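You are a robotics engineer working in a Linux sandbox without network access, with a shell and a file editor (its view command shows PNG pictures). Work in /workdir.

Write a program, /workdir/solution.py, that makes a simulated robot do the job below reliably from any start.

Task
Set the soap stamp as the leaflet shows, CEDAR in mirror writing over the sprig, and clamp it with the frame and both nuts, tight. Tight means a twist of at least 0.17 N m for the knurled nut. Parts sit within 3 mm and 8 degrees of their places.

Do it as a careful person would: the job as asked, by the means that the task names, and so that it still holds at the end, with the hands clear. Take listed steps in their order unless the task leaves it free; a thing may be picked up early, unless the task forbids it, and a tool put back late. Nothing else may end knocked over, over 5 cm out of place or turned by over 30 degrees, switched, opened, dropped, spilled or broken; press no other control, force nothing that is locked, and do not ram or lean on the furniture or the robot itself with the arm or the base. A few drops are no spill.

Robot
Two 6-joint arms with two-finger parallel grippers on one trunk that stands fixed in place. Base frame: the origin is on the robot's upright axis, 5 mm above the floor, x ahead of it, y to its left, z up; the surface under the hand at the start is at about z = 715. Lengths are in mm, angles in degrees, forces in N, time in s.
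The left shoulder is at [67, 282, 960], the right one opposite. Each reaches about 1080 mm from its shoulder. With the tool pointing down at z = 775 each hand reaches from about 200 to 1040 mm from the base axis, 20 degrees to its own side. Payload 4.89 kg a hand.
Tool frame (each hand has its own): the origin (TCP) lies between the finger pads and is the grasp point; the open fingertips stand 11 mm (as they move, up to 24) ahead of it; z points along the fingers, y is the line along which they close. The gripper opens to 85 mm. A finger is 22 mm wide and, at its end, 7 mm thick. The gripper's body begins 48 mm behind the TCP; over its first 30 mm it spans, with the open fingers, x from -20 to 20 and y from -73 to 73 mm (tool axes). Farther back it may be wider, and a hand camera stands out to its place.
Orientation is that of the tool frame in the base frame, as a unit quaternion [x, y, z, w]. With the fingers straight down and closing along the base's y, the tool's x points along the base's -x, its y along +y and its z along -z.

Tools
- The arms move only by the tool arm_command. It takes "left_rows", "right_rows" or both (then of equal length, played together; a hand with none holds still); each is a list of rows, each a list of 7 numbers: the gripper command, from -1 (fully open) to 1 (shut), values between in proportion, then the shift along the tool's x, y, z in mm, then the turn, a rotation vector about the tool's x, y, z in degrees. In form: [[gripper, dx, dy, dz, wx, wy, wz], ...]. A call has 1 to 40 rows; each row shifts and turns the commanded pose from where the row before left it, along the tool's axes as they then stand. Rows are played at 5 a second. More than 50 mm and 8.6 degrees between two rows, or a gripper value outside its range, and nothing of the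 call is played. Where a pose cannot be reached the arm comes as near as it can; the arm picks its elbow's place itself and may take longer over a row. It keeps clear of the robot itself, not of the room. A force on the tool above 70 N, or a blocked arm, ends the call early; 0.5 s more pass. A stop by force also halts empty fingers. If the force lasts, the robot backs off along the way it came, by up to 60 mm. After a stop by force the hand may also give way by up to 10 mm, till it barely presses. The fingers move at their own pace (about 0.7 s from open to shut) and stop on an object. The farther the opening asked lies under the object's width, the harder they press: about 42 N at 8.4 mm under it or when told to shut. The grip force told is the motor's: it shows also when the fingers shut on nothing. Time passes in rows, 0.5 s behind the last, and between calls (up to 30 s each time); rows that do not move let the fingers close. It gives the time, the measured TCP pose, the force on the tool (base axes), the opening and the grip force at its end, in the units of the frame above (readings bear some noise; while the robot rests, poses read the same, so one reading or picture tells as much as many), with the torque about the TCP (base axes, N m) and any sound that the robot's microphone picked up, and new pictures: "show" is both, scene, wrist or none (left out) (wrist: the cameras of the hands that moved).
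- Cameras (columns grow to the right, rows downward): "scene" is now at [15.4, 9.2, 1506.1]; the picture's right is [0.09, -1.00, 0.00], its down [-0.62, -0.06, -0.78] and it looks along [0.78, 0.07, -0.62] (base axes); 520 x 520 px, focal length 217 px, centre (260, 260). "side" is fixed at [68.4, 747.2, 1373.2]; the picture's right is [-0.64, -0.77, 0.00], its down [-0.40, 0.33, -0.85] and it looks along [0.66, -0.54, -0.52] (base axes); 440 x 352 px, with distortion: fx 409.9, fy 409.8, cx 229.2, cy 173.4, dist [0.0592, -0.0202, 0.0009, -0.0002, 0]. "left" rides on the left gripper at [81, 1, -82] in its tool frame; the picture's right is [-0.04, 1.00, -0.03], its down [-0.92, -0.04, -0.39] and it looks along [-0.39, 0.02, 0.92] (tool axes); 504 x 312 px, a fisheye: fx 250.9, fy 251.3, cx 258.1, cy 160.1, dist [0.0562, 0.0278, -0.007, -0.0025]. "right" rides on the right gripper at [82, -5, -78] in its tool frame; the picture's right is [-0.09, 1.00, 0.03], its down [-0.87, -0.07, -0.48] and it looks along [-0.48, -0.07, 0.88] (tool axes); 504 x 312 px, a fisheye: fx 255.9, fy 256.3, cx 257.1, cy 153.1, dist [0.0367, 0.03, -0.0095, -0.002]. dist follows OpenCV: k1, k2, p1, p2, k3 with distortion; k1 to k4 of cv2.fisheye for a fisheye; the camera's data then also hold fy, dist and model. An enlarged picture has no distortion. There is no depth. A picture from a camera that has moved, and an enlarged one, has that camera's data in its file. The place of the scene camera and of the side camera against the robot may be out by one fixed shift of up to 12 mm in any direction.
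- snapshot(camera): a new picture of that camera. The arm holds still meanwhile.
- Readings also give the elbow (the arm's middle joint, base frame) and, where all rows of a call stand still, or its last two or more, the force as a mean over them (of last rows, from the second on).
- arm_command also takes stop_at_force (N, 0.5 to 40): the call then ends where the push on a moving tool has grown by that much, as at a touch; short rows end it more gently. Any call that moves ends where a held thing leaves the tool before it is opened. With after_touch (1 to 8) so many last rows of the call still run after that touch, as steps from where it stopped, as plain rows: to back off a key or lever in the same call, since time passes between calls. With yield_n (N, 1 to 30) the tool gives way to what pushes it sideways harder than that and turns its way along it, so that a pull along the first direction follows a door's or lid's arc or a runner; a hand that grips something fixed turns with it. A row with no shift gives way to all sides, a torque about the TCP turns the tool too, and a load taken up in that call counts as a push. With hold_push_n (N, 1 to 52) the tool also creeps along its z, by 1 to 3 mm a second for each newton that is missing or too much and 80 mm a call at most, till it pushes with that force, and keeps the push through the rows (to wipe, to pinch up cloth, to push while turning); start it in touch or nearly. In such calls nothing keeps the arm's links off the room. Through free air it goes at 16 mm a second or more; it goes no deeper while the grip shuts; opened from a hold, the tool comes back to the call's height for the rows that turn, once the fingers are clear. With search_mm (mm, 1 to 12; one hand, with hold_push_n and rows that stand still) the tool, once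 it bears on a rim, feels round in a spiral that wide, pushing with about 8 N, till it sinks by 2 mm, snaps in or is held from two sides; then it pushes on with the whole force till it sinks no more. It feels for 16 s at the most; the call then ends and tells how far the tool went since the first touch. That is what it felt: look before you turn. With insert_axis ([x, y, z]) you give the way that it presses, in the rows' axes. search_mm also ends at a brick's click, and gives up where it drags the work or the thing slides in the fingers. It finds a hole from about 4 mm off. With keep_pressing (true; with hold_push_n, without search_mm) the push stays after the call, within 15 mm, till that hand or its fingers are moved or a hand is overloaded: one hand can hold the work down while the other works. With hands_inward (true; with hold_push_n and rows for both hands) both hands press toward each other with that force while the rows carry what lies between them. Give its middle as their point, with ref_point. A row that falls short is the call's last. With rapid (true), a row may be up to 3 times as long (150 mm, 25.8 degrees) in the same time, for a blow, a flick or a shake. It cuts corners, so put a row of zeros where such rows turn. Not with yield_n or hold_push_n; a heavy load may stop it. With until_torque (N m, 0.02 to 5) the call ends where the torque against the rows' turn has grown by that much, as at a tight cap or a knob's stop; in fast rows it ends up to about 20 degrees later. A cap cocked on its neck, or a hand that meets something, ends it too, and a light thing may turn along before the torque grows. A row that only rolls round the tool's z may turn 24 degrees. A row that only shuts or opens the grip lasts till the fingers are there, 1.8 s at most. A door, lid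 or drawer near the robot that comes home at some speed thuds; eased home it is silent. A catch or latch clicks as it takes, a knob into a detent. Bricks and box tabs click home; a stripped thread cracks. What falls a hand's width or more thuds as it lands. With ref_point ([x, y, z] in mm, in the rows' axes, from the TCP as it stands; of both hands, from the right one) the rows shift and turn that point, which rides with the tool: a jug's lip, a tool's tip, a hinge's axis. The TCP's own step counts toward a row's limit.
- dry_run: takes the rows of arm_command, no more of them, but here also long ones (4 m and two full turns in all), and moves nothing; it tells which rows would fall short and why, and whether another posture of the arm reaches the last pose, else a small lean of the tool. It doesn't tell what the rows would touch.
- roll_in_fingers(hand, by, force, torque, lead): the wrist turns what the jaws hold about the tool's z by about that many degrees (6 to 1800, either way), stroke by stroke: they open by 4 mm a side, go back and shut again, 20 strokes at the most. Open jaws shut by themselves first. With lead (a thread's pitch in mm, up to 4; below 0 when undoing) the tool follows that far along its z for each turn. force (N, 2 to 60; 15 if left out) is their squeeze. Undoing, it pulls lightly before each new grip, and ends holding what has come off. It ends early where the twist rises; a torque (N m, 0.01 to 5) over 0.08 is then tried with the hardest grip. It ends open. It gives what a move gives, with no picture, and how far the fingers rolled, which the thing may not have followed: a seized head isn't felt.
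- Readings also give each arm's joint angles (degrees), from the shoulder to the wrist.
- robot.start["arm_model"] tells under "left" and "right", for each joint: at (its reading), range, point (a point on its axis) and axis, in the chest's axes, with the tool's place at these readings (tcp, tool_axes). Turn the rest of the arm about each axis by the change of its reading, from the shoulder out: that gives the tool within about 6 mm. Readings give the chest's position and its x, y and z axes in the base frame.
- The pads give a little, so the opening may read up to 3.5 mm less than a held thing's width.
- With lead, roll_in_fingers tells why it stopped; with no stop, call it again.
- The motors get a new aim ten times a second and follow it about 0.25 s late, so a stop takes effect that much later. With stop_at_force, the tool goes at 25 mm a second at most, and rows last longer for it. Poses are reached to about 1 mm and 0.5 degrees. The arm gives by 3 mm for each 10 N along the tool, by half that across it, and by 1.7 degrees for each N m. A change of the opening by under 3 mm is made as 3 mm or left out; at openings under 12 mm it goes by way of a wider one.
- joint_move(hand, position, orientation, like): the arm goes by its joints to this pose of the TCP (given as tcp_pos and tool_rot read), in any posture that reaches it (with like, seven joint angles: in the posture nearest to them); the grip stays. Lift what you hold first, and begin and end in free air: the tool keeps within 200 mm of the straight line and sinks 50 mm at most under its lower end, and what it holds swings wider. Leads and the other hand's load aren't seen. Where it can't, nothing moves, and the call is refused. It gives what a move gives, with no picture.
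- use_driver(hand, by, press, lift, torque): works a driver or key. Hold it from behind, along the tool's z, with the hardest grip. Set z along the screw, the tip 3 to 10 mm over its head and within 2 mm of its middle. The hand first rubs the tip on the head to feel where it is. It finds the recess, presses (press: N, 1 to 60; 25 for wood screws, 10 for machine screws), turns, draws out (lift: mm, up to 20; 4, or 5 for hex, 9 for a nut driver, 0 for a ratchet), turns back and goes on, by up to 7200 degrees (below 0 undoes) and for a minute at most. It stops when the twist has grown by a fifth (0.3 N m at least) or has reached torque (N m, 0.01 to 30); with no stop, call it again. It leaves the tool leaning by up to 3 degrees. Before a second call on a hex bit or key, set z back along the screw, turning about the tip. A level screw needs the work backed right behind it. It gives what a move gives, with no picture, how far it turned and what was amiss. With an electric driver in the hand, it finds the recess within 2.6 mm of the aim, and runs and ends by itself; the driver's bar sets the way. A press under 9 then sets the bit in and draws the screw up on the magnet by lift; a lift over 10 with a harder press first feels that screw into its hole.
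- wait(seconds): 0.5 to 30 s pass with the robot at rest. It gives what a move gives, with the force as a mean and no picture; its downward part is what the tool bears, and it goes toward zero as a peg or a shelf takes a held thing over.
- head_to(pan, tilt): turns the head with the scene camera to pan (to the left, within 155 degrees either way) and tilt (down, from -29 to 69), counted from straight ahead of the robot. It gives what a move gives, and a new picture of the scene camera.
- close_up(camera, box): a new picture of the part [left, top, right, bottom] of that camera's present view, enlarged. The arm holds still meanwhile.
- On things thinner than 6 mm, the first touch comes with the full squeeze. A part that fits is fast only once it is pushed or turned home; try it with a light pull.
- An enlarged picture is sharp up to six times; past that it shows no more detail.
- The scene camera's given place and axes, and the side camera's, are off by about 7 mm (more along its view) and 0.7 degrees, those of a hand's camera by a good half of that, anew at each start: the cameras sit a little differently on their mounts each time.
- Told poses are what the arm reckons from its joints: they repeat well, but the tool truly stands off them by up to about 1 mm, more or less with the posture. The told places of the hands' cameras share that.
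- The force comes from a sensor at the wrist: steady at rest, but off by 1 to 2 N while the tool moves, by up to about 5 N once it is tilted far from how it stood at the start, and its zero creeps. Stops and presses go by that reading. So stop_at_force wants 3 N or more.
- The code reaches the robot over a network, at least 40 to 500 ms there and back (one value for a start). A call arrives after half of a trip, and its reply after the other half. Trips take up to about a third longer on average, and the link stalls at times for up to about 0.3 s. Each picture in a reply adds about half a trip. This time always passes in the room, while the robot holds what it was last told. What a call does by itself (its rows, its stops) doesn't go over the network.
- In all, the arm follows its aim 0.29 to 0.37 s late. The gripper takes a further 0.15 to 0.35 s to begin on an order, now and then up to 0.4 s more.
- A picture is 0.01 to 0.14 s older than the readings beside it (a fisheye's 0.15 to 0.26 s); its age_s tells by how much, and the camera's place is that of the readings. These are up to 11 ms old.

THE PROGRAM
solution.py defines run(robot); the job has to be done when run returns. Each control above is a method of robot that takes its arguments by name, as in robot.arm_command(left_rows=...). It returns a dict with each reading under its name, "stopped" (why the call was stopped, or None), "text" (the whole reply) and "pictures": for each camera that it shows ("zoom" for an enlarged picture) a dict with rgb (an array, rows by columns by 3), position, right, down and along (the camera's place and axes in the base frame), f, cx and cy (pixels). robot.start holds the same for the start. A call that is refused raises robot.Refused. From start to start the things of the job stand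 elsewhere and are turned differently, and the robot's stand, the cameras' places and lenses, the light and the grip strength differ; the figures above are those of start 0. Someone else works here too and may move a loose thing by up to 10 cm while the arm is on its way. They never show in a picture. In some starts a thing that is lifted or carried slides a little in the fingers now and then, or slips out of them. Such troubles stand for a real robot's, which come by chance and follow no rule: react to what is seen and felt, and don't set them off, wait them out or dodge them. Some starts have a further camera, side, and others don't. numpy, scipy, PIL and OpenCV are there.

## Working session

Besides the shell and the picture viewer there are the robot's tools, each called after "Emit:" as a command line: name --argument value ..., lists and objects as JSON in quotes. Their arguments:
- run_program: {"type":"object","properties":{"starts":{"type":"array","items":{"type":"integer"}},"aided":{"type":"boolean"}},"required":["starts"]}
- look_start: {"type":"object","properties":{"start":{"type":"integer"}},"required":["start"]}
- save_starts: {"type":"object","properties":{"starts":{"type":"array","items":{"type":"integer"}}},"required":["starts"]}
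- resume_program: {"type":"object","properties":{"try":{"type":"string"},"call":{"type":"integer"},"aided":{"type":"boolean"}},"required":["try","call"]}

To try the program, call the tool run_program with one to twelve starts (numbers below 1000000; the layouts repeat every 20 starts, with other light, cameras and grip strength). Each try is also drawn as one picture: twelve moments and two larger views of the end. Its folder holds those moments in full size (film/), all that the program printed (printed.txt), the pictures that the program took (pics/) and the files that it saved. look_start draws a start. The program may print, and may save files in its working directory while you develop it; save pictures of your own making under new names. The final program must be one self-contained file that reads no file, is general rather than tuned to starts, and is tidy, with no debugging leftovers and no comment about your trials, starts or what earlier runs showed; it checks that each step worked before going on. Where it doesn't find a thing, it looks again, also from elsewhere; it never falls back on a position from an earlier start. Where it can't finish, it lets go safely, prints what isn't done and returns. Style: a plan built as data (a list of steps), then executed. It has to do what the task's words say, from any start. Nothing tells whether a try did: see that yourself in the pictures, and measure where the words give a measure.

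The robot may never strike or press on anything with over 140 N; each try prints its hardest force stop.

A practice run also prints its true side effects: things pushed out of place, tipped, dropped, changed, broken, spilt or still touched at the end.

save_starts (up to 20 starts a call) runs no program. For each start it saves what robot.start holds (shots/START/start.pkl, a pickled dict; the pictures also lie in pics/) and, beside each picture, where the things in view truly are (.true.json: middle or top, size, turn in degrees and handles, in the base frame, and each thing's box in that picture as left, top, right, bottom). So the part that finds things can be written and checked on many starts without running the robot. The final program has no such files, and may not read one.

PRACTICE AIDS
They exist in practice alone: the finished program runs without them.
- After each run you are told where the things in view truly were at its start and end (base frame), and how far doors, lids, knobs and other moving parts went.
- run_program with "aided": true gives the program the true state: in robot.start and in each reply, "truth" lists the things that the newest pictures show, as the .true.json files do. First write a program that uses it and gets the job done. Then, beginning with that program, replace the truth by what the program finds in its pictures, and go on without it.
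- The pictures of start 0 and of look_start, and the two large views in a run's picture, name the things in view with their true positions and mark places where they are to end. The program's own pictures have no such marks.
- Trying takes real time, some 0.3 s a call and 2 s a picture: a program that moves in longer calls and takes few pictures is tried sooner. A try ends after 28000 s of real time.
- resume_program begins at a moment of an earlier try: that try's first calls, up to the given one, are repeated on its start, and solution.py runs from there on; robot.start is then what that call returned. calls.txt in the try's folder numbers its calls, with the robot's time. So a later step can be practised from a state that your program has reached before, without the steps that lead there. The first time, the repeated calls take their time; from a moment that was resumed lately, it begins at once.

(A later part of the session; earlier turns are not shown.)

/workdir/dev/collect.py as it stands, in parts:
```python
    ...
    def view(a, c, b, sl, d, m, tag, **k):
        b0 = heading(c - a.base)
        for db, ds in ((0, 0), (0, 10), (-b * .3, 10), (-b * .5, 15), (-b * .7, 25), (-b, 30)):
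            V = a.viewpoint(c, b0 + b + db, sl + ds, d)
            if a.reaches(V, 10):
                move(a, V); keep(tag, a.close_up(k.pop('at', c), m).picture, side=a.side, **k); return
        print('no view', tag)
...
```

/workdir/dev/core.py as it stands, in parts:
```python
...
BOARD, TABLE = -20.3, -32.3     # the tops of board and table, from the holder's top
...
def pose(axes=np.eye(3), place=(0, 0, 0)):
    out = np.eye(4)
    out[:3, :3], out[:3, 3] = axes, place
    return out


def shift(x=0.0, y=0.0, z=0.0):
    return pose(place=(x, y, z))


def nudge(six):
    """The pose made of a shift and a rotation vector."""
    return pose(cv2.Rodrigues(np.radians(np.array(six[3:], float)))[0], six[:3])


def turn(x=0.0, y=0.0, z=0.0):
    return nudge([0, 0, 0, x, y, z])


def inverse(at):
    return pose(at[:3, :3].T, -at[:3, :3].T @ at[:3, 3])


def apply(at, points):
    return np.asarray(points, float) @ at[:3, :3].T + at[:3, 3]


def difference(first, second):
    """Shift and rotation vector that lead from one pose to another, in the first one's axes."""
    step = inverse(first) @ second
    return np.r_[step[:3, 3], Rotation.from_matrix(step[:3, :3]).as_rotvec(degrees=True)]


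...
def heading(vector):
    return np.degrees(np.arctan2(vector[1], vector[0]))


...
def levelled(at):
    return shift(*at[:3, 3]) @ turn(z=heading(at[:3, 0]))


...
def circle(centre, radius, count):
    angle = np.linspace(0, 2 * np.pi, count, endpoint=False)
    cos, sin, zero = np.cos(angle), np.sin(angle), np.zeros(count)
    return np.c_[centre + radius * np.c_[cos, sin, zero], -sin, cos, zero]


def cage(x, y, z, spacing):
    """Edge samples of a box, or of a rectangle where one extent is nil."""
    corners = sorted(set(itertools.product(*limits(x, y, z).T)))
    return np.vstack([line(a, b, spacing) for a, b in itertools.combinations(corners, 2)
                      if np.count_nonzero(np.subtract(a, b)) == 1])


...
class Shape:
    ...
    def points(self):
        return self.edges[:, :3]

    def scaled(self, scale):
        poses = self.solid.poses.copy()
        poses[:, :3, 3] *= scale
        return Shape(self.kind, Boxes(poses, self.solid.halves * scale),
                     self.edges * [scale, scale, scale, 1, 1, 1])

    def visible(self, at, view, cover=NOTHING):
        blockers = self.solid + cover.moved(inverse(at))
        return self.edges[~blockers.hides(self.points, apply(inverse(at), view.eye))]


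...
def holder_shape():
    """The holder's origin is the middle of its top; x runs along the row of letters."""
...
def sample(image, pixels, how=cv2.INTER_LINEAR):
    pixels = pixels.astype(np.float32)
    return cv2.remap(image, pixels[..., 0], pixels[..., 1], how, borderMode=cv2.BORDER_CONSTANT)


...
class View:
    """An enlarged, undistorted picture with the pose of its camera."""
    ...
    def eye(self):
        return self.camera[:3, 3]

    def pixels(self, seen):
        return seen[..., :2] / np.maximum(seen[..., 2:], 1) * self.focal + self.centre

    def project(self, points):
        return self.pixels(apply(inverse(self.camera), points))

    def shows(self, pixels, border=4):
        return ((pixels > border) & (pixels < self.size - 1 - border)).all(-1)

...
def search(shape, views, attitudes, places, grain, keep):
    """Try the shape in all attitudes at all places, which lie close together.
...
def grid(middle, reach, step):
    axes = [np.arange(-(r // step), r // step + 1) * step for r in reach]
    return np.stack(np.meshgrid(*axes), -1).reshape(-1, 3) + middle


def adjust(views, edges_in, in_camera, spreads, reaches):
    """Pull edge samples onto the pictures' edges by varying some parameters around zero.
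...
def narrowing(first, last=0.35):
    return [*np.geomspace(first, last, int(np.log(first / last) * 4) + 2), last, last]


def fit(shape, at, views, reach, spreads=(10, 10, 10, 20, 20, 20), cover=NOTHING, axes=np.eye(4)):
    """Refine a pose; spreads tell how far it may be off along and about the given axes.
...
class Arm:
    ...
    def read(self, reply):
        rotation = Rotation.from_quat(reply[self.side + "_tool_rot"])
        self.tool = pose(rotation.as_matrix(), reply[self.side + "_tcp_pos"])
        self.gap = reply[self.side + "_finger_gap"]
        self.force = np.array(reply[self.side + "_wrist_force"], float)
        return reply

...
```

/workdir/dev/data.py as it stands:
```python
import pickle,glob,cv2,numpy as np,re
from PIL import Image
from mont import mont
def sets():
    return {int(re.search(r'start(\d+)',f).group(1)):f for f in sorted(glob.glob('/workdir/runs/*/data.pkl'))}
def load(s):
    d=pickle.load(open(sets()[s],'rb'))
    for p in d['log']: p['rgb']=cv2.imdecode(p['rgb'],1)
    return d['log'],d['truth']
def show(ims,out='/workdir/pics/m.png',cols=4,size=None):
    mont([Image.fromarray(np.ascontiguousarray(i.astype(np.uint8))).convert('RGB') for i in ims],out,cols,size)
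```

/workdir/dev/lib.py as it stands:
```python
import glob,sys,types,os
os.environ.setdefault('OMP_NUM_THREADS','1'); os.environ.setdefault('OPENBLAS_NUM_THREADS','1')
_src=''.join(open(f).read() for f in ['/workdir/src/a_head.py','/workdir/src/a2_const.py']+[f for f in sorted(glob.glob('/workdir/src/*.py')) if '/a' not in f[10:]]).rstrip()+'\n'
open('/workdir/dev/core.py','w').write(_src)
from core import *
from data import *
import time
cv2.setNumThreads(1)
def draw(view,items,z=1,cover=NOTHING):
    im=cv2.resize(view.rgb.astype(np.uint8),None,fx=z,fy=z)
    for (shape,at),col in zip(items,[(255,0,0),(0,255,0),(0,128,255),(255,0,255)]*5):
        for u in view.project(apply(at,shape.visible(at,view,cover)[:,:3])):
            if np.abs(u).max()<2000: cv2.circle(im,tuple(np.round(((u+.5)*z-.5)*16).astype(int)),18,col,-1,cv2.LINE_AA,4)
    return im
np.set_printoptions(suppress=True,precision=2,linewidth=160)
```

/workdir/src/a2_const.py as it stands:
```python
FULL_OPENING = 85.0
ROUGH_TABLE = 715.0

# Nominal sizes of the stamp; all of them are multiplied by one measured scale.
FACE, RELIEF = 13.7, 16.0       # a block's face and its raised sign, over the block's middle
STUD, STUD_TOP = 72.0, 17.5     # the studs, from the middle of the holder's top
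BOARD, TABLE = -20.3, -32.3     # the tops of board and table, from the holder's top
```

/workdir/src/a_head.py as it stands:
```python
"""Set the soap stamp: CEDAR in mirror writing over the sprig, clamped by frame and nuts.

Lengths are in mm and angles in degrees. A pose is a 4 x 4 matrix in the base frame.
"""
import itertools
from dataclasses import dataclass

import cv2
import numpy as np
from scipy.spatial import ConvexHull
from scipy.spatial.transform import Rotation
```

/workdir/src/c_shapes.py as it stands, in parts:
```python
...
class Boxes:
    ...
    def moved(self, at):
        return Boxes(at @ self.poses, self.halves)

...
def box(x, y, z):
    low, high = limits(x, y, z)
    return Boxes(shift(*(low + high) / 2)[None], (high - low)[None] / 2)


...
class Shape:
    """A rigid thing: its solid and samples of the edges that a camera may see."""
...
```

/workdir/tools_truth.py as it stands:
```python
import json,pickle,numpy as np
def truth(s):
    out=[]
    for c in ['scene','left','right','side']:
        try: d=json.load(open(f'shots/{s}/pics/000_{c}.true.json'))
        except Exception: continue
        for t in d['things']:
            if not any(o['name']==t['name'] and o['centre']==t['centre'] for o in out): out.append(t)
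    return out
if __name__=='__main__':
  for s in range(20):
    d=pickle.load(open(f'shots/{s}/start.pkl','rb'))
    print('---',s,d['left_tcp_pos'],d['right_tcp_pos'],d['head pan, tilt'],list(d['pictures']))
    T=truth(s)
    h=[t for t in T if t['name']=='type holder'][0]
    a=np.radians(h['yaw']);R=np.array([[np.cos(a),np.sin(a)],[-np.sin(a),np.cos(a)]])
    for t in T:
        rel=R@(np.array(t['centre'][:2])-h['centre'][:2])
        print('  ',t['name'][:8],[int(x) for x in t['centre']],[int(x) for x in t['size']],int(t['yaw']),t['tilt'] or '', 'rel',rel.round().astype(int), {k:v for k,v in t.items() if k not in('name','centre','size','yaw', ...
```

View /workdir/pics/m.png

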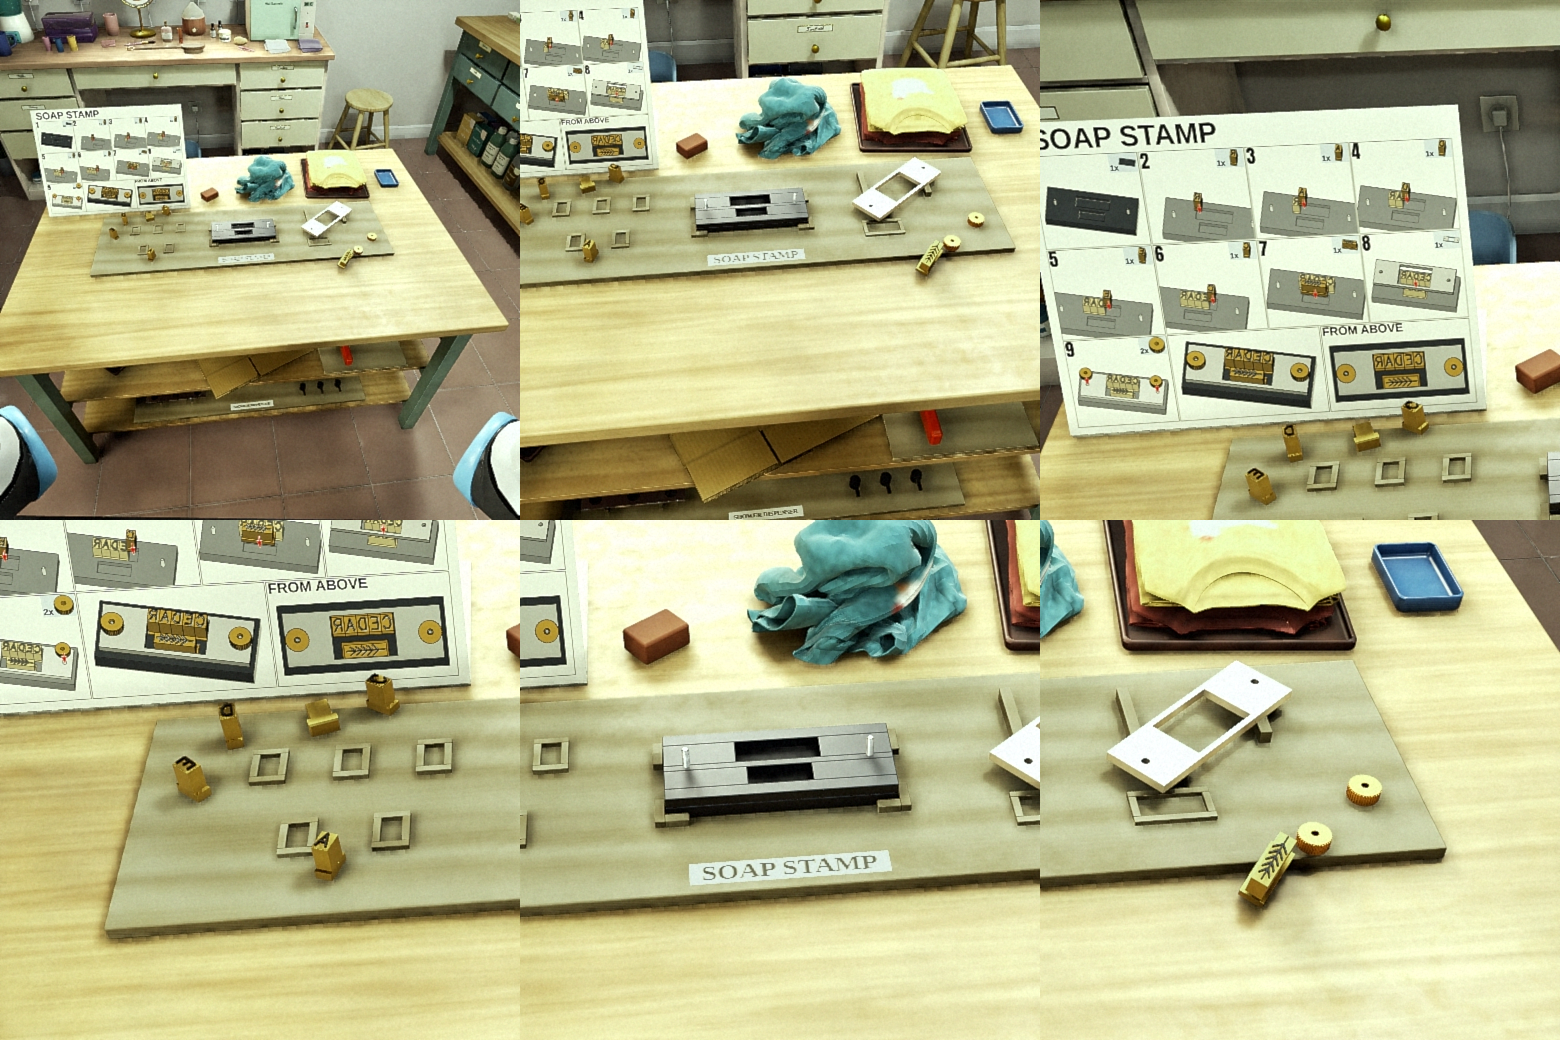

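```bash
cd /workdir/dev && cat > t2.py <<'E'
from lib import *
from scipy.optimize import least_squares
H0=holder_shape()
def calibrate(views,seen,scale0):
    guess=levelled(seen[0])
    pts=H0.points[::5]
    targets=[v.project(apply(at,pts*scale0)) for v,at in zip(views,seen)]
    def model(x): return nudge(x[:6]), guess@nudge([*x[6:9],0,0,x[9]]), scale0+x[10]
    def misfit(x):
        e,h,s=model(x)
        return np.concatenate([(v.pixels(apply(inverse(v.told@e)@h,pts*s))-t).ravel()/2 for v,t in zip(views,targets)]+[x[:6]/[3,3,3,.4,.4,.4],[x[10]/.04]])
    r=least_squares(misfit,np.zeros(11))
    return (*model(r.x), r)
out={}
for s in sets():
    log,T=load(s)
    th=[t for t in T if t['name']=='type holder']
    if not th: print(s,'no truth'); continue
    th=th[0]
    c=np.array(th['centre'])+[10,-10,2+5]
    for side in('left','right'):
        t0=time.time()
        views=[View(p,np.eye(4)) for p in log if p['tag']=='holder' and p['side']==side]
        sh=H0.scaled(.96); seen=[];shares=[]
        for v in views:
            f=search(sh,[v],[turn(z=th['yaw']+a) for a in range(-6,7,2)],grid(c,(30,30,0),1),1.5,1)[0]
            at,share=fit(sh,f[1],[v],4,(10,10,20,1,1,3))
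            seen.append(at);shares.append((round(f[0],2),round(share,2)))
        e,h,sc,r=calibrate(views,seen,.96)
        print(s,side,np.array(shares)[:,1],'rms %.2f'%(2*np.sqrt(np.mean(r.fun**2))),r.x[:6],'H',h[:3,3],'%.2f s %.4f'%(heading(h[:3,0]),sc),'|',th['centre'],th['yaw'],th['size'][0]/180,'%.1fs'%(time.time()-t0))
        out[s,side]=(e,h,sc)
pickle.dump(out,open('calib.pkl','wb'))
E
python t2.py
```

```text
13 left [0.67 0.82 0.94 0.57] rms 9.11 [ 25.97  56.19 -63.03   2.    -4.85  -5.99] H [910.79  93.84 823.42] -82.82 s 0.9265 | [903.0, 99.0, 741.0] -87.0 0.9333333333333333 1.1s
13 right [0.9  0.88 0.89 0.75] rms 0.91 [-0.92 -3.72  9.96  0.61 -0.56  0.06] H [904.13  98.5  737.67] -87.04 s 0.9317 | [903.0, 99.0, 741.0] -87.0 0.9333333333333333 1.0s
18 left [0.91 0.57 0.95 0.92] rms 5.65 [-19.78  31.48 -25.17   1.43   6.98  -6.43] H [778.8  -43.9  811.99] -79.28 s 0.8115 | [779.0, -42.0, 740.0] -87.0 0.95 1.1s
18 right [0.88 0.92 0.93 0.61] rms 12.89 [  7.44  75.87 -44.13  10.44  -3.1   -8.03] H [789.27 -58.57 795.19] -80.44 s 0.9361 | [779.0, -42.0, 740.0] -87.0 0.95 1.0s
1 left [0.83 0.49 0.93 0.89] rms 11.70 [  7.65 -31.63 137.65   5.9   -2.98  14.6 ] H [876.91  35.73 658.69] -98.92 s 0.7285 | [881.0, 46.0, 752.0] -83.0 0.9888888888888889 1.0s
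1 right [0.85 0.89 0.86 0.9 ] rms 0.21 [-0.27  2.04  2.37  0.43 -0.04  0.14] H [880.78  45.88 754.5 ] -83.33 s 0.9881 | [881.0, 46.0, 752.0] -83.0 0.9888888888888889 1.0s
10 left [0.91 0.86 0.93 0.88] rms 0.25 [-1.12 -2.61 -1.53  0.14 -0.12 -0.26] H [806.56  -0.47 742.93] -92.68 s 0.9360 | [807.0, -2.0, 742.0] -93.0 0.9388888888888889 1.1s
10 right [0.89 0.87 0.72 0.6 ] rms 9.56 [   5.75   96.37 -133.8     4.18   -1.78  -10.22] H [814.73 -22.97 888.8 ] -82.41 s 0.9445 | [807.0, -2.0, 742.0] -93.0 0.9388888888888889 1.1s
12 left [0.85 0.41 0.85 0.87] rms 2.14 [-1.63 -6.82 15.83 -0.46 -0.16  1.14] H [789.16  34.22 737.19] -98.06 s 1.0011 | [789.0, 34.0, 752.0] -97.0 0.9722222222222222 1.1s
12 right [0.87 0.89 0.87 0.72] rms 1.41 [ -4.76  15.91 -21.81   0.35   0.68  -2.51] H [789.95  30.16 779.39] -94.55 s 0.9625 | [789.0, 34.0, 752.0] -97.0 0.9722222222222222 1.0s
15 left [0.71 0.88 0.92 0.87] rms 2.52 [ -4.33  16.01 -20.06   1.74   1.38  -3.03] H [767.67 -37.16 763.99] -84.94 s 0.9289 | [767.0, -41.0, 743.0] -88.0 0.9333333333333333 1.1s
15 right [0.86 0.9  0.92 0.61] rms 9.52 [ -2.77  55.71 -31.88   6.69  -1.21  -5.94] H [772.95 -52.07 790.75] -82.25 s 0.9228 | [767.0, -41.0, 743.0] -88.0 0.9333333333333333 1.1s
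16 left [0.9  0.47 0.92 0.89] rms 8.29 [-27.63  21.51  -8.08  -2.21   7.93  -2.56] H [836.98 109.41 816.01] -78.94 s 0.7675 | [838.0, 111.0, 744.0] -84.0 0.9888888888888889 1.1s
16 right [0.52 0.89 0.89 0.89] rms 14.22 [ 75.18 -53.11  84.58   2.42 -16.26   5.48] H [819.17  92.21 658.49] -95.39 s 0.8972 | [838.0, 111.0, 744.0] -84.0 0.9888888888888889 1.1s
19 left [0.89 0.66 0.79 0.91] rms 0.74 [ 4.13 -3.05 -3.26  0.17 -0.36  1.  ] H [717.59 -49.66 736.82] -86.37 s 0.9596 | [718.0, -50.0, 747.0] -85.0 0.9444444444444444 1.1s
19 right [0.81 0.82 0.86 0.61] rms 4.82 [  3.11  29.76 -20.45   3.38  -0.49  -3.23] H [721.42 -56.59 776.04] -81.44 s 0.9436 | [718.0, -50.0, 747.0] -85.0 0.9444444444444444 1.1s
2 left [0.8  0.83 0.87 0.87] rms 0.27 [-0.77 -2.78 -2.09  0.02 -0.38 -0.09] H [ 857.52 -102.49  744.42] -88.08 s 0.9923 | [857.0, -104.0, 743.0] -88.0 0.9944444444444445 1.1s
2 right [0.9  0.92 0.94 0.93] rms 0.28 [ 1.46 -1.55 -1.93  0.02 -0.22 -0.09] H [ 857.43 -103.79  746.65] -88.07 s 0.9921 | [857.0, -104.0, 743.0] -88.0 0.9944444444444445 1.1s
3 left [0.87 0.5  0.94 0.92] rms 8.47 [-25.08  21.69  -6.17  -3.19   9.43  -3.72] H [857.56  20.84 813.11] -86.44 s 0.7576 | [859.0, 23.0, 743.0] -93.0 0.9944444444444445 1.1s
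3 right [0.81 0.83 0.84 0.71] rms 1.01 [ 0.97  0.98 -1.97  0.97 -0.75  1.08] H [859.79  21.66 739.42] -93.38 s 0.9898 | [859.0, 23.0, 743.0] -93.0 0.9944444444444445 1.1s
4 left [0.91 0.87 0.94 0.91] rms 0.37 [-1.07  3.9  -1.61  0.42 -0.07 -0.23] H [714.1   30.16 748.38] -82.85 s 0.9221 | [714.0, 30.0, 744.0] -83.0 0.9277777777777778 1.1s
4 right [0.82 0.83 0.83 0.6 ] rms 10.59 [  2.08  66.11 -32.06   8.43  -0.79  -6.78] H [722.81  18.17 797.05] -76.48 s 0.9173 | [714.0, 30.0, 744.0] -83.0 0.9277777777777778 1.1s
5 left [0.83 0.82 0.87 0.83] rms 0.30 [-0.3   0.68  1.61 -0.2  -0.15 -0.26] H [752.16 -34.76 747.01] -95.43 s 0.9460 | [752.0, -35.0, 743.0] -96.0 0.95 1.1s
5 right [0.89 0.9  0.9  0.6 ] rms 9.22 [ -9.03  54.77 -33.29   6.43   0.06  -6.78] H [757.5  -46.02 790.43] -89.13 s 0.9405 | [752.0, -35.0, 743.0] -96.0 0.95 1.1s
6 left [0.75 0.85 0.94 0.89] rms 1.26 [ 2.18  3.95  1.1   1.29 -0.06  0.01] H [849.1  -24.48 747.53] -88.83 s 0.9349 | [849.0, -25.0, 748.0] -89.0 0.9388888888888889 1.0s
6 right [0.9  0.94 0.59 0.62] rms 7.99 [  13.6    72.8  -100.55    2.48   -2.64   -8.67] H [855.67 -42.29 860.33] -81.08 s 0.9460 | [849.0, -25.0, 748.0] -89.0 0.9388888888888889 1.1s
9 left [0.9  0.86 0.95 0.86] rms 0.24 [ 2.4  -3.18 -1.91 -0.03 -0.16 -0.27] H [722.21 -10.27 741.91] -96.50 s 0.9639 | [723.0, -11.0, 740.0] -97.0 0.9666666666666667 1.1s
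9 right [0.9  0.88 0.9  0.63] rms 10.48 [ -5.86  61.99 -37.56   7.83   0.06  -6.49] H [727.72 -23.66 789.29] -90.00 s 0.9465 | [723.0, -11.0, 740.0] -97.0 0.9666666666666667 1.1s
```

```bash
cd /workdir/dev && python - <<'E'
import re
s=open('t2.py').read()
s=s.replace("""            f=search(sh,[v],[turn(z=th['yaw']+a) for a in range(-6,7,2)],grid(c,(30,30,0),1),1.5,1)[0]
            at,share=fit(sh,f[1],[v],4,(10,10,20,1,1,3))
            seen.append(at);shares.append((round(f[0],2),round(share,2)))""","""            tries=[]
            for k in (.9,.93,.96,.99,1.02):
                sh=H0.scaled(k)
                f=search(sh,[v],[turn(z=th['yaw']+a) for a in range(-6,7,2)],grid(c,(30,30,0),1),2,1)[0]
                at,share=fit(sh,f[1],[v],2,(10,10,20,1,1,3))
                tries.append((share,f[0],at@np.diag([k/.96]*3+[1])))
            share,f0,at=max(tries,key=lambda t:t[0])
            seen.append(at);shares.append((round(f0,2),round(share,2)))""")
open('t2.py','w').write(s)
E
python t2.py
```

```text
13 left [0.86 0.82 0.94 0.86] rms 0.31 [ 1.51 -1.73 -5.76  0.02  0.1  -0.38] H [902.54  98.77 745.24] -86.54 s 0.9268 | [903.0, 99.0, 741.0] -87.0 0.9333333333333333 4.1s
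13 right [0.9  0.88 0.86 0.85] rms 0.38 [-3.24 -1.51  4.2   0.29  0.11 -0.06] H [902.89  98.7  744.4 ] -86.93 s 0.9292 | [903.0, 99.0, 741.0] -87.0 0.9333333333333333 4.0s
18 left [0.91 0.89 0.95 0.92] rms 0.26 [ 2.39 -2.34  3.45 -0.1   0.   -0.26] H [779.14 -42.42 744.91] -87.04 s 0.9481 | [779.0, -42.0, 740.0] -87.0 0.95 4.0s
18 right [0.88 0.92 0.93 0.91] rms 0.30 [ 2.26 -1.16 -4.68  0.19 -0.02  0.45] H [779.19 -42.43 737.39] -88.03 s 0.9464 | [779.0, -42.0, 740.0] -87.0 0.95 4.1s
1 left [0.83 0.89 0.93 0.89] rms 0.52 [-0.04  2.84 -2.74  0.35  0.05 -0.92] H [880.8   46.08 758.86] -82.87 s 0.9860 | [881.0, 46.0, 752.0] -83.0 0.9888888888888889 4.1s
1 right [0.86 0.89 0.86 0.89] rms 0.20 [-0.27  2.08  2.3   0.42 -0.04  0.13] H [880.78  45.89 754.6 ] -83.33 s 0.9881 | [881.0, 46.0, 752.0] -83.0 0.9888888888888889 4.0s
10 left [0.91 0.86 0.93 0.88] rms 0.26 [-1.14 -2.57 -1.51  0.15 -0.11 -0.27] H [806.56  -0.47 742.95] -92.67 s 0.9358 | [807.0, -2.0, 742.0] -93.0 0.9388888888888889 4.2s
10 right [0.89 0.87 0.86 0.85] rms 0.48 [ 0.67 -1.82 -5.71 -0.27 -0.21  0.88] H [806.83  -1.88 741.12] -93.17 s 0.9374 | [807.0, -2.0, 742.0] -93.0 0.9388888888888889 4.1s
12 left [0.85 0.78 0.86 0.87] rms 0.47 [-0.2   3.67  5.09  0.37 -0.07 -0.6 ] H [789.23  33.77 754.18] -96.45 s 0.9680 | [789.0, 34.0, 752.0] -97.0 0.9722222222222222 4.0s
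12 right [0.87 0.89 0.87 0.9 ] rms 0.34 [-0.11 -0.29  2.17 -0.04  0.14 -0.09] H [789.41  33.77 750.67] -97.13 s 0.9663 | [789.0, 34.0, 752.0] -97.0 0.9722222222222222 4.1s
15 left [0.88 0.88 0.92 0.92] rms 0.29 [ 0.44 -0.84 -4.43  0.04 -0.3  -0.07] H [766.57 -40.46 745.61] -88.08 s 0.9298 | [767.0, -41.0, 743.0] -88.0 0.9333333333333333 4.3s
15 right [0.86 0.9  0.92 0.91] rms 0.37 [ 0.37 -0.13  1.83 -0.48 -0.04  0.5 ] H [766.14 -40.59 744.9 ] -88.20 s 0.9304 | [767.0, -41.0, 743.0] -88.0 0.9333333333333333 4.2s
16 left [0.9  0.81 0.92 0.89] rms 0.20 [-0.63 -0.81  1.55  0.17 -0.24 -0.01] H [838.2  111.34 749.31] -83.83 s 0.9854 | [838.0, 111.0, 744.0] -84.0 0.9888888888888889 4.3s
16 right [0.87 0.89 0.89 0.9 ] rms 0.28 [-3.22  2.35  0.27 -0.    0.5   0.26] H [838.53 111.3  742.7 ] -84.42 s 0.9860 | [838.0, 111.0, 744.0] -84.0 0.9888888888888889 4.1s
19 left [0.89 0.91 0.86 0.92] rms 0.56 [ 2.39  0.36 -9.78  0.09 -0.1   0.06] H [717.68 -49.99 746.38] -85.46 s 0.9457 | [718.0, -50.0, 747.0] -85.0 0.9444444444444444 4.0s
19 right [0.81 0.82 0.86 0.84] rms 0.32 [ 4.66  0.46  0.45 -0.08  0.17  0.36] H [717.6  -50.44 749.06] -84.94 s 0.9482 | [718.0, -50.0, 747.0] -85.0 0.9444444444444444 4.1s
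2 left [0.81 0.83 0.87 0.87] rms 0.27 [-0.69 -2.83 -2.08  0.02 -0.4  -0.09] H [ 857.51 -102.5   744.39] -88.06 s 0.9923 | [857.0, -104.0, 743.0] -88.0 0.9944444444444445 4.2s
2 right [0.9  0.93 0.94 0.93] rms 0.27 [ 1.48 -1.62 -1.92  0.01 -0.23 -0.09] H [ 857.43 -103.79  746.62] -88.08 s 0.9923 | [857.0, -104.0, 743.0] -88.0 0.9944444444444445 4.2s
3 left [0.87 0.87 0.95 0.92] rms 0.33 [-3.01  1.1  -3.29 -0.27  0.53 -0.32] H [858.56  22.76 747.05] -92.46 s 0.9882 | [859.0, 23.0, 743.0] -93.0 0.9944444444444445 4.4s
3 right [0.81 0.83 0.84 0.84] rms 0.38 [-0.52 -1.68 -6.1  -0.13 -0.12  0.66] H [859.04  22.97 744.21] -92.84 s 0.9888 | [859.0, 23.0, 743.0] -93.0 0.9944444444444445 4.2s
4 left [0.91 0.87 0.94 0.9 ] rms 0.37 [-1.08  3.89 -1.6   0.42 -0.07 -0.23] H [714.1   30.16 748.35] -82.86 s 0.9222 | [714.0, 30.0, 744.0] -83.0 0.9277777777777778 4.0s
4 right [0.82 0.84 0.83 0.84] rms 0.36 [ 2.52  2.53  5.21 -0.31  0.48  0.01] H [714.13  30.31 746.42] -83.16 s 0.9250 | [714.0, 30.0, 744.0] -83.0 0.9277777777777778 4.2s
5 left [0.83 0.82 0.87 0.83] rms 0.29 [-0.34  0.7   1.56 -0.2  -0.14 -0.27] H [752.16 -34.76 747.07] -95.42 s 0.9460 | [752.0, -35.0, 743.0] -96.0 0.95 4.2s
5 right [0.89 0.9  0.9  0.87] rms 0.23 [-0.17  1.8   2.58 -0.38 -0.11 -0.1 ] H [752.24 -34.15 744.7 ] -95.76 s 0.9451 | [752.0, -35.0, 743.0] -96.0 0.95 4.0s
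6 left [0.85 0.85 0.94 0.89] rms 0.24 [ 1.41 -0.85 -1.48 -0.02 -0.07 -0.13] H [848.45 -25.49 750.12] -88.63 s 0.9345 | [849.0, -25.0, 748.0] -89.0 0.9388888888888889 4.1s
6 right [0.89 0.94 0.93 0.73] rms 1.80 [  3.2   15.16 -25.76   0.42   0.13  -2.24] H [849.4  -28.53 771.39] -86.70 s 0.9330 | [849.0, -25.0, 748.0] -89.0 0.9388888888888889 4.3s
9 left [0.9  0.86 0.95 0.87] rms 0.24 [ 2.4  -3.17 -1.92 -0.03 -0.16 -0.27] H [722.21 -10.27 741.92] -96.50 s 0.9639 | [723.0, -11.0, 740.0] -97.0 0.9666666666666667 4.3s
9 right [0.9  0.87 0.9  0.9 ] rms 0.34 [ 3.37  3.16 -2.8  -0.13  0.11  0.37] H [722.25 -10.07 741.14] -96.81 s 0.9604 | [723.0, -11.0, 740.0] -97.0 0.9666666666666667 4.2s
```

```bash
cd /workdir/dev && python - <<'E'
s=open('t2.py').read()
s=s.replace("def calibrate(views,seen,scale0):","def calibrate(views,seen,scale0,z):").replace("[x[10]/.04]])","[x[10]/.04,(h[2,3]-z)/.1]])").replace("least_squares(misfit,np.zeros(11))","least_squares(misfit,np.zeros(11),loss='cauchy')")
s=s.replace("guess=levelled(seen[0])","guess=levelled(seen[0]); guess[2,3]=z")
s=s.replace("calibrate(views,seen,.96)","calibrate(views,seen,.96,(th['centre'][2]+sum(th['foot_top_z']))/3+1.4*th['size'][0]/180)")
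s=s.replace("print(s,side,np.array(shares)[:,1],","print(s,side,")
open('t2.py','w').write(s)
E
python t2.py | cut -c1-140
cat > t3.py <<'E'
from lib import *
C=pickle.load(open('calib.pkl','rb'))
ims=[]
for s in (1,4,19):
    log,T=load(s); _,h,sc=C[s,'right']
    views=[View(p,np.eye(4)) for p in log if p['tag']=='tile']
    sh=holder_shape().scaled(sc)
    f=search(sh,views[1:2],[pose(h[:3,:3])],grid(h[:3,3],(45,45,0),1),2,1)[0]
    d=f[1][:3,3]-h[:3,3]; cam=views[1].told
    e0=inverse(cam)@shift(*-d)@cam
    edges=np.vstack([sh.visible(h,views[1]),cage(410*sc,120*sc,(BOARD*sc,)*2,8)])
    v,shares=adjust(views,lambda v,view:edges,lambda v,view:inverse(view.told@e0@nudge(v))@h,[15,15,15,1,1,1],narrowing(4,.8))
    print(v,shares,sc)
    acc=0;n=0
    X,Y=np.meshgrid(np.arange(-450,450,.6),np.arange(150,-150,-.6))
    for w in views:
        w.camera=w.told@e0@nudge(v)
        px=w.project(apply(h,np.dstack([X,Y,X*0+BOARD+3])*sc))
        m=w.shows(px)[...,None]; acc=acc+sample(w.rgb,px)*m;n=n+m
    im=(acc/np.maximum(n,1)).astype(np.uint8)
    for x in range(-400,401,50):
        for y in range(-100,101,50): cv2.circle(im,(int((x+450)/.6),int((150-y)/.6)),2,(255,0,0) if x%100==0 and y%100==0 else (0,0,255),-1)
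    ims.append(im)
show(ims,cols=1)
E
python t3.py; cd ..; python tools_truth.py | grep -E "type boa|stamp le|cedar" | cut -c1-90 | sort | awk 'NR%2'
```

```text
13 left rms 2.65 [ 1.45 -1.7  -6.04 -0.    0.11 -0.41] H [902.53  98.78 745.49] -86.50 s 0.9270 | [903.0, 99.0, 741.0] -87.0 0.9333333333333
13 right rms 0.40 [-3.15 -3.01  5.56  0.22  0.13 -0.08] H [902.78  98.9  742.64] -86.92 s 0.9290 | [903.0, 99.0, 741.0] -87.0 0.933333333333
18 left rms 0.33 [ 3.41 -3.65  6.55 -0.05 -0.24  0.28] H [779.16 -42.45 741.34] -87.63 s 0.9482 | [779.0, -42.0, 740.0] -87.0 0.95 4.0s
18 right rms 0.37 [ 1.37 -0.01 -8.11  0.07  0.2  -0.15] H [779.16 -42.45 741.32] -87.38 s 0.9464 | [779.0, -42.0, 740.0] -87.0 0.95 4.0s
1 left rms 0.59 [ 1.42  0.65  1.54  0.45 -0.36 -0.45] H [880.67  45.73 753.73] -83.47 s 0.9862 | [881.0, 46.0, 752.0] -83.0 0.98888888888888
1 right rms 0.21 [-0.17  1.62  3.03  0.44 -0.07  0.19] H [880.8   45.85 753.72] -83.39 s 0.9879 | [881.0, 46.0, 752.0] -83.0 0.9888888888888
10 left rms 0.26 [-1.2  -2.52 -1.82  0.12 -0.09 -0.3 ] H [806.55  -0.47 743.31] -92.62 s 0.9358 | [807.0, -2.0, 742.0] -93.0 0.9388888888888
10 right rms 0.51 [ 0.56 -1.44 -7.65 -0.42 -0.14  0.7 ] H [806.79  -1.91 743.3 ] -92.97 s 0.9379 | [807.0, -2.0, 742.0] -93.0 0.938888888888
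12 left rms 0.47 [ 0.05  3.49  6.13  0.45 -0.16 -0.42] H [789.23  33.77 753.03] -96.65 s 0.9677 | [789.0, 34.0, 752.0] -97.0 0.9722222222222
12 right rms 0.39 [-0.44  0.29  0.22 -0.17  0.22 -0.31] H [789.36  33.75 753.01] -96.89 s 0.9661 | [789.0, 34.0, 752.0] -97.0 0.972222222222
15 left rms 0.30 [ 0.92 -1.23 -3.35  0.08 -0.4   0.13] H [766.56 -40.46 744.31] -88.30 s 0.9300 | [767.0, -41.0, 743.0] -88.0 0.933333333333
15 right rms 0.37 [ 0.54 -0.52  2.31 -0.51 -0.08  0.61] H [766.15 -40.58 744.3 ] -88.31 s 0.9306 | [767.0, -41.0, 743.0] -88.0 0.93333333333
16 left rms 3.48 [-0.49 -0.9   1.97  0.2  -0.26  0.03] H [838.22 111.33 748.83] -83.88 s 0.9854 | [838.0, 111.0, 744.0] -84.0 0.988888888888
16 right rms 0.30 [-3.82  4.03 -1.62  0.06  0.64  0.12] H [838.47 111.42 745.05] -84.22 s 0.9860 | [838.0, 111.0, 744.0] -84.0 0.98888888888
19 left rms 0.57 [  1.65   0.96 -11.6    0.04   0.03  -0.25] H [717.66 -49.99 748.32] -85.13 s 0.9462 | [718.0, -50.0, 747.0] -85.0 0.944444
19 right rms 0.32 [ 4.93  0.23  1.06 -0.06  0.1   0.48] H [717.6  -50.44 748.32] -85.08 s 0.9484 | [718.0, -50.0, 747.0] -85.0 0.94444444444
2 left rms 0.27 [-0.63 -2.85 -2.09  0.01 -0.42 -0.09] H [ 857.51 -102.5   744.39] -88.07 s 0.9924 | [857.0, -104.0, 743.0] -88.0 0.994444444
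2 right rms 0.32 [ 2.02 -2.05 -0.07  0.15 -0.32  0.09] H [ 857.5  -103.78  744.41] -88.29 s 0.9926 | [857.0, -104.0, 743.0] -88.0 0.99444444
3 left rms 0.38 [-2.76  0.46 -1.34 -0.17  0.45 -0.11] H [858.62  22.74 744.74] -92.69 s 0.9883 | [859.0, 23.0, 743.0] -93.0 0.99444444444444
3 right rms 0.38 [-0.55 -1.42 -6.58 -0.14 -0.11  0.65] H [859.04  22.96 744.73] -92.82 s 0.9890 | [859.0, 23.0, 743.0] -93.0 0.9944444444444
4 left rms 0.41 [-0.32  3.28  0.72  0.56 -0.27  0.19] H [714.1   30.16 745.64] -83.32 s 0.9221 | [714.0, 30.0, 744.0] -83.0 0.92777777777777
4 right rms 0.36 [ 2.61  2.25  5.93 -0.3   0.45  0.13] H [714.14  30.32 745.63] -83.28 s 0.9248 | [714.0, 30.0, 744.0] -83.0 0.9277777777777
5 left rms 0.33 [ 0.19 -0.35  3.91 -0.17 -0.33  0.14] H [752.17 -34.76 744.34] -95.87 s 0.9461 | [752.0, -35.0, 743.0] -96.0 0.95 3.9s
5 right rms 0.23 [-0.07  1.6   2.9  -0.39 -0.13 -0.04] H [752.25 -34.15 744.33] -95.82 s 0.9451 | [752.0, -35.0, 743.0] -96.0 0.95 3.8s
6 left rms 0.24 [ 1.71 -1.39 -0.53 -0.01 -0.16 -0.02] H [848.42 -25.59 748.98] -88.76 s 0.9346 | [849.0, -25.0, 748.0] -89.0 0.9388888888888
6 right rms 29.39 [  2.4   18.12 -34.01   0.1    0.47  -3.25] H [849.25 -28.79 780.83] -85.57 s 0.9323 | [849.0, -25.0, 748.0] -89.0 0.93888
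9 left rms 0.24 [ 2.47 -3.32 -1.73 -0.04 -0.18 -0.24] H [722.22 -10.28 741.69] -96.54 s 0.9640 | [723.0, -11.0, 740.0] -97.0 0.9666666666666
9 right rms 0.34 [ 3.3   3.4  -3.27 -0.12  0.13  0.29] H [722.24 -10.08 741.69] -96.73 s 0.9604 | [723.0, -11.0, 740.0] -97.0 0.966666666666
[ 0.13 -9.88  3.61 -0.49  0.06 -0.44] [0.73 0.77 0.63] 0.9879374297036766
[-13.45  -7.54   6.31  -0.4    0.74  -0.01] [0.68 0.82 0.75] 0.924844069552742
[11.5  -1.05 -6.53 -0.05 -0.73 -0.47] [0.75 0.78 0.63] 0.9483770495288737
   cedar bl [869, 199, 725] [34, 51, 20] 113  rel [-103  199] 
   stamp le [919, 421, 848] [420, 193, 265] -83  rel [-363  251] 
   type boa [714, 30, 727] [759, 222, 22] -83  rel [0 0] 
   type boa [859, 23, 725] [815, 238, 24] -93  rel [0 0] Traceback (most recent call last):
  File "/workdir/tools_truth.py", line 15, in <module>
    h=[t for t in T if t['name']=='type holder'][0]
      ~~~~~~~~~~~~~~~~~~~~~~~~~~~~~~~~~~~~~~~~~~^^^
IndexError: list index out of range
```

View /workdir/pics/m.png

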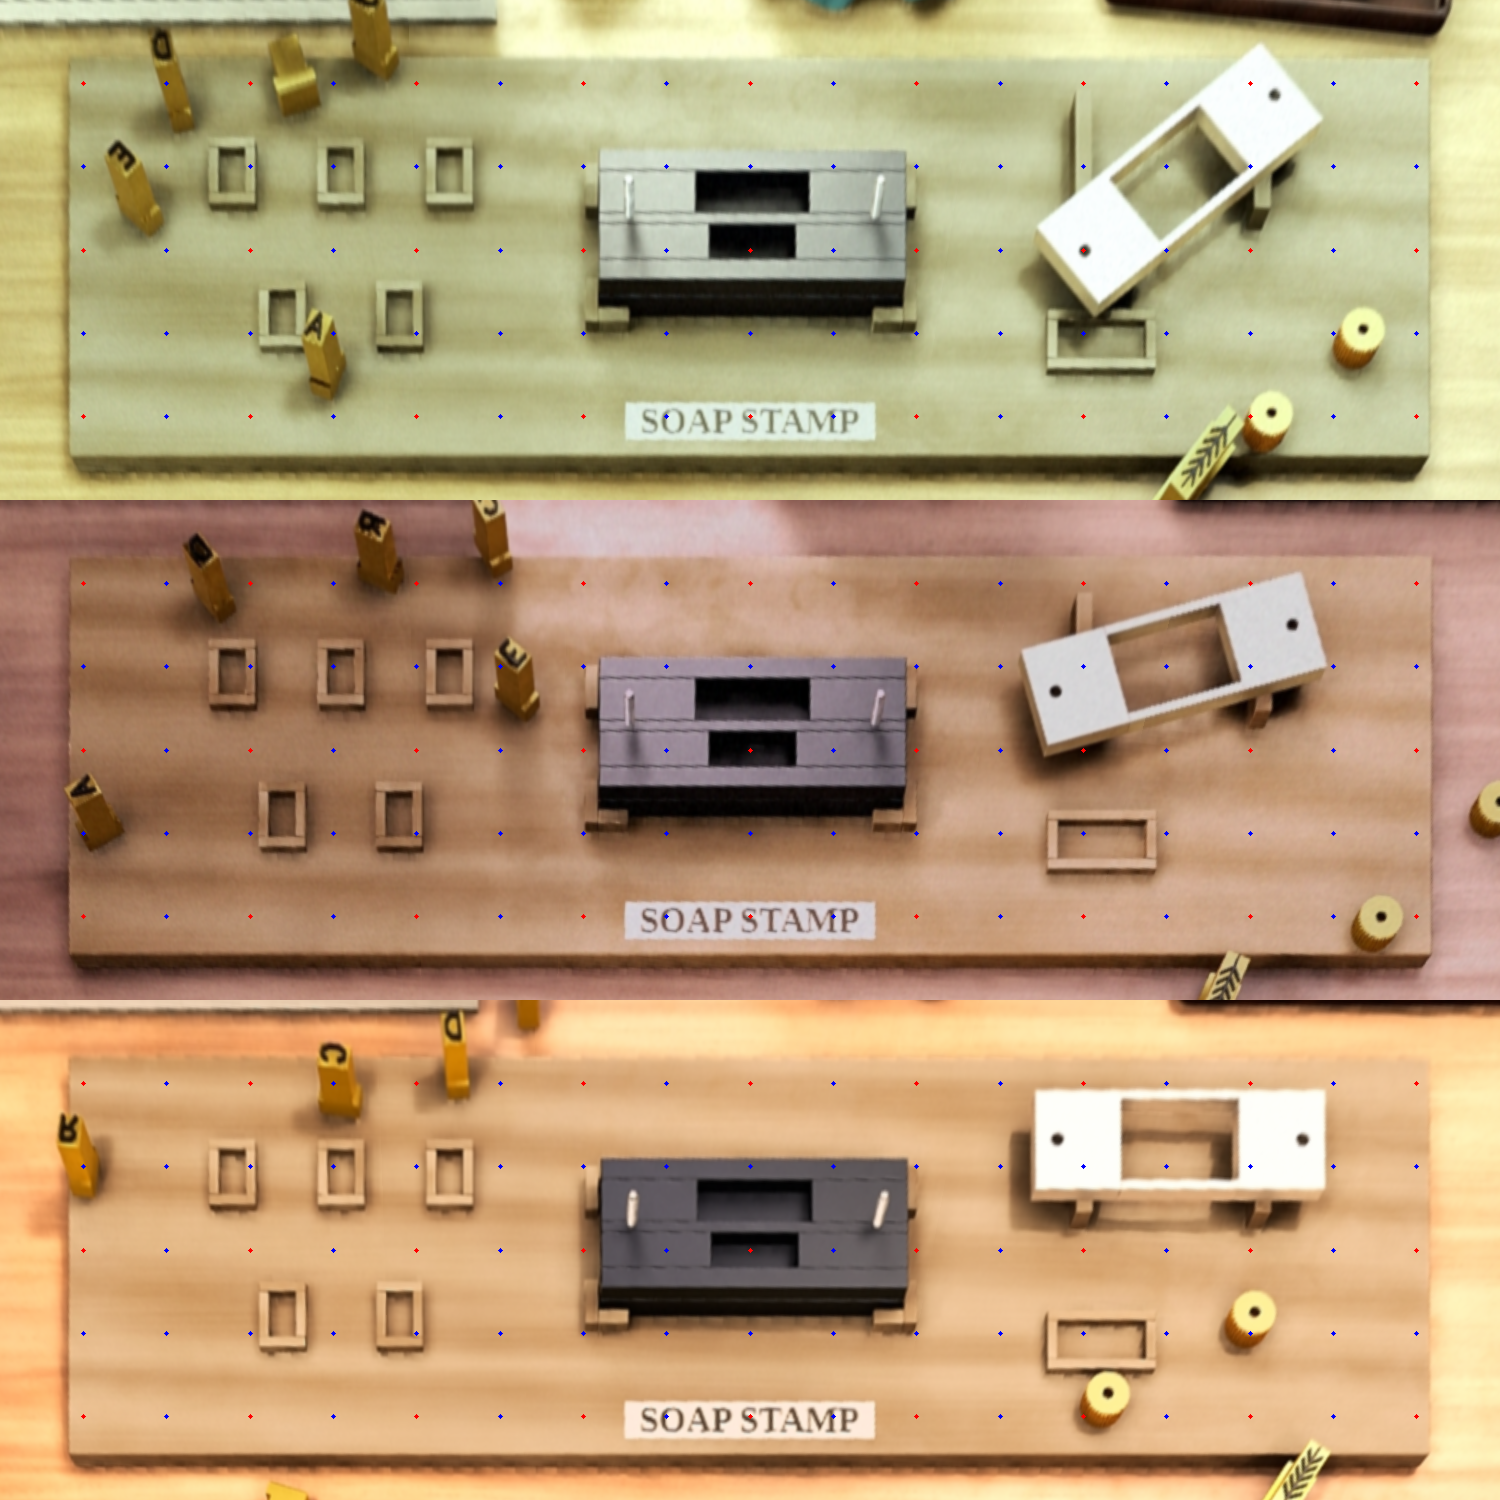

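```bash
cd /workdir && cat >> src/c_shapes.py <<'E'

def board_shape():
    """The board with its nests, rails and corner blocks, from the holder's origin."""
    nests = [(x, y, 14, 19.5) for x, y in ((-310, 45), (-245, 45), (-180, 45), (-280, -40), (-210, -40))]
    parts = [(410, 120, (TABLE, BOARD))]
    parts += [((x - w, x + w), (y - d, y + d), (BOARD, BOARD + 5))
              for x, y, w, d in nests + [(210, -55, 32.5, 17.5)]]
    parts += [((x - 4.5, x + 4.5), (10, 80), (BOARD, BOARD + 12)) for x in (195, 295)]
    return Shape("board", sum((box(*part) for part in parts), box(98, 46, (BOARD, BOARD + 8))),
                 np.vstack([cage(x, y, (z[1], z[1]), 8) for x, y, z in parts]))


def leaflet_shape():
    """The leaflet, which leans back; its origin is the middle of its lower edge."""
    lean = turn(x=62)
    edges = cage(210, (0, 297), (0, 0), 8)
    return Shape("leaflet", box(210, (0, 297), (-6, 0)).moved(lean) + box(210, (1, 190), (-2, 0)),
                 np.c_[apply(lean, edges[:, :3]), apply(lean, edges[:, 3:])])

E
cd dev && cat > t4.py <<'E'
from lib import *
C=pickle.load(open('calib.pkl','rb'))
ims=[];S={}
for s in sets():
    log,T=load(s); _,h,sc=C[s,'right' if s!=6 else 'left']
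    views=[View(p,np.eye(4)) for p in log if p['tag']=='tile']
    sh=holder_shape().scaled(sc); bo=board_shape().scaled(sc)
    f=search(sh,views[1:2],[pose(h[:3,:3])],grid(h[:3,3],(45,45,0),1),2,1)[0]
    d=f[1][:3,3]-h[:3,3]; cam=views[1].told
    e0=inverse(cam)@shift(*-d)@cam
    edges=np.vstack([sh.visible(h,views[1]),bo.edges])
    v,shares=adjust(views,lambda v,view:edges,lambda v,view:inverse(view.told@e0@nudge(v))@h,[15,15,15,1,1,1],narrowing(4,.8))
    e=e0@nudge(v)
    sv=[View(p,e) for p in log if p['tag']=='survey'][0]; lv=[View(p,e) for p in log if p['tag']=='leaflet'][0]
    L=leaflet_shape(); t0=time.time()
    found=[search(L,[sv],[pose(h[:3,:3])@turn(z=a) for a in range(-12,13,3)],grid(apply(h,[x,y,TABLE*sc+2]),(30,30,0),3),5,1)[0] for x in range(-480,481,60) for y in (150,210)]
    found.sort(key=lambda f:-f[0])
    at,share=fit(L,found[0][1],[sv,lv],6,(20,20,1,3,.1,5),axes=h)
    print(s,v,shares,[round(float(f[0]),2) for f in found[:6]],difference(h,at)-[0,0,TABLE*sc,0,0,0],'%.2f %.1fs'%(share,time.time()-t0))
    S[s]=(e,h,sc,at)
    if len(ims)<6: ims.append(draw(lv,[(L,at),(bo,h)]))
pickle.dump(S,open('scene.pkl','wb'))
show(ims,cols=3)
E
python t4.py
```

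```text
13 [  0.17   4.96 -13.53   0.14   0.1    0.3 ] [0.75 0.78 0.65] [0.28, 0.24, 0.23, 0.23, 0.19, 0.19] [-371.03  148.13    8.07   -0.46   -0.06   -2.02] 0.75 5.5s
18 [  1.95   4.   -18.49   0.26  -0.08   0.51] [0.77 0.79 0.63] [0.32, 0.25, 0.22, 0.2, 0.19, 0.19] [-367.19  152.39    4.67   -1.56    0.08    2.15] 0.68 5.5s
1 [  0.29 -10.07   4.14  -0.5    0.05  -0.46] [0.72 0.75 0.53] [0.3, 0.25, 0.23, 0.21, 0.18, 0.18] [-360.07  145.43    8.58    2.26   -0.08    0.06] 0.76 5.4s
10 [ 0.29  5.35 10.69  0.24  0.   -0.08] [0.78 0.8  0.63] [0.32, 0.27, 0.24, 0.23, 0.2, 0.19] [-373.51  156.79    4.51   -1.83    0.04   -0.72] 0.68 5.4s
12 [ 0.71  3.89 -0.04  0.24 -0.03  0.11] [0.8  0.8  0.61] [0.32, 0.25, 0.23, 0.18, 0.18, 0.17] [-363.01  154.47    3.47   -1.96   -0.01    1.41] 0.66 5.3s
15 [ 4.67 -9.64 16.79 -0.51 -0.16  0.42] [0.78 0.78 0.64] [0.34, 0.24, 0.21, 0.19, 0.19, 0.17] [-364.56  146.45    6.73   -1.12   -0.1    -0.8 ] 0.74 5.6s
16 [ 0.51  6.5   3.    0.33 -0.01  0.14] [0.76 0.79 0.62] [0.28, 0.21, 0.2, 0.2, 0.19, 0.19] [-362.58  130.85    9.02    1.97   -0.07   -0.37] 0.80 5.4s
19 [10.92 -0.44 -6.2  -0.02 -0.69 -0.48] [0.77 0.75 0.51] [0.31, 0.23, 0.22, 0.21, 0.21, 0.19] [-365.32  147.45    5.1    -1.11    0.12    0.24] 0.69 5.4s
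2 [-4.86  8.27 -8.64  0.47  0.17  0.32] [0.71 0.73 0.58] [0.34, 0.25, 0.23, 0.22, 0.22, 0.2] [-367.87  153.04    4.9    -1.35   -0.02   -1.96] 0.66 5.6s
3 [  5.26 -10.22  32.64  -0.4   -0.25  -0.44] [0.8  0.79 0.56] [0.28, 0.23, 0.21, 0.2, 0.19, 0.19] [-367.14  150.6     4.28   -1.96    0.     -0.49] 0.67 5.8s
4 [-13.49  -7.2    6.76  -0.38   0.74  -0.01] [0.73 0.79 0.62] [0.27, 0.25, 0.19, 0.18, 0.18, 0.17] [-361.7   155.22    4.76   -0.98    0.04    0.44] 0.65 5.7s
5 [ 5.83  0.38  9.07  0.02 -0.21  0.4 ] [0.78 0.8  0.64] [0.34, 0.24, 0.24, 0.24, 0.21, 0.19] [-372.37  146.84    4.48   -1.88    0.06   -0.06] 0.70 5.7s
6 [-10.74   3.25  -4.     0.11   0.62   0.04] [0.74 0.78 0.62] [0.32, 0.25, 0.2, 0.19, 0.19, 0.19] [-364.39  145.29    7.43   -0.47   -0.06   -0.69] 0.71 5.9s
9 [-0.32  0.01  3.18 -0.04  0.05  0.42] [0.77 0.81 0.61] [0.33, 0.25, 0.2, 0.19, 0.19, 0.18] [-367.11  145.64    6.63   -1.34   -0.22    0.34] 0.77 5.8s
```

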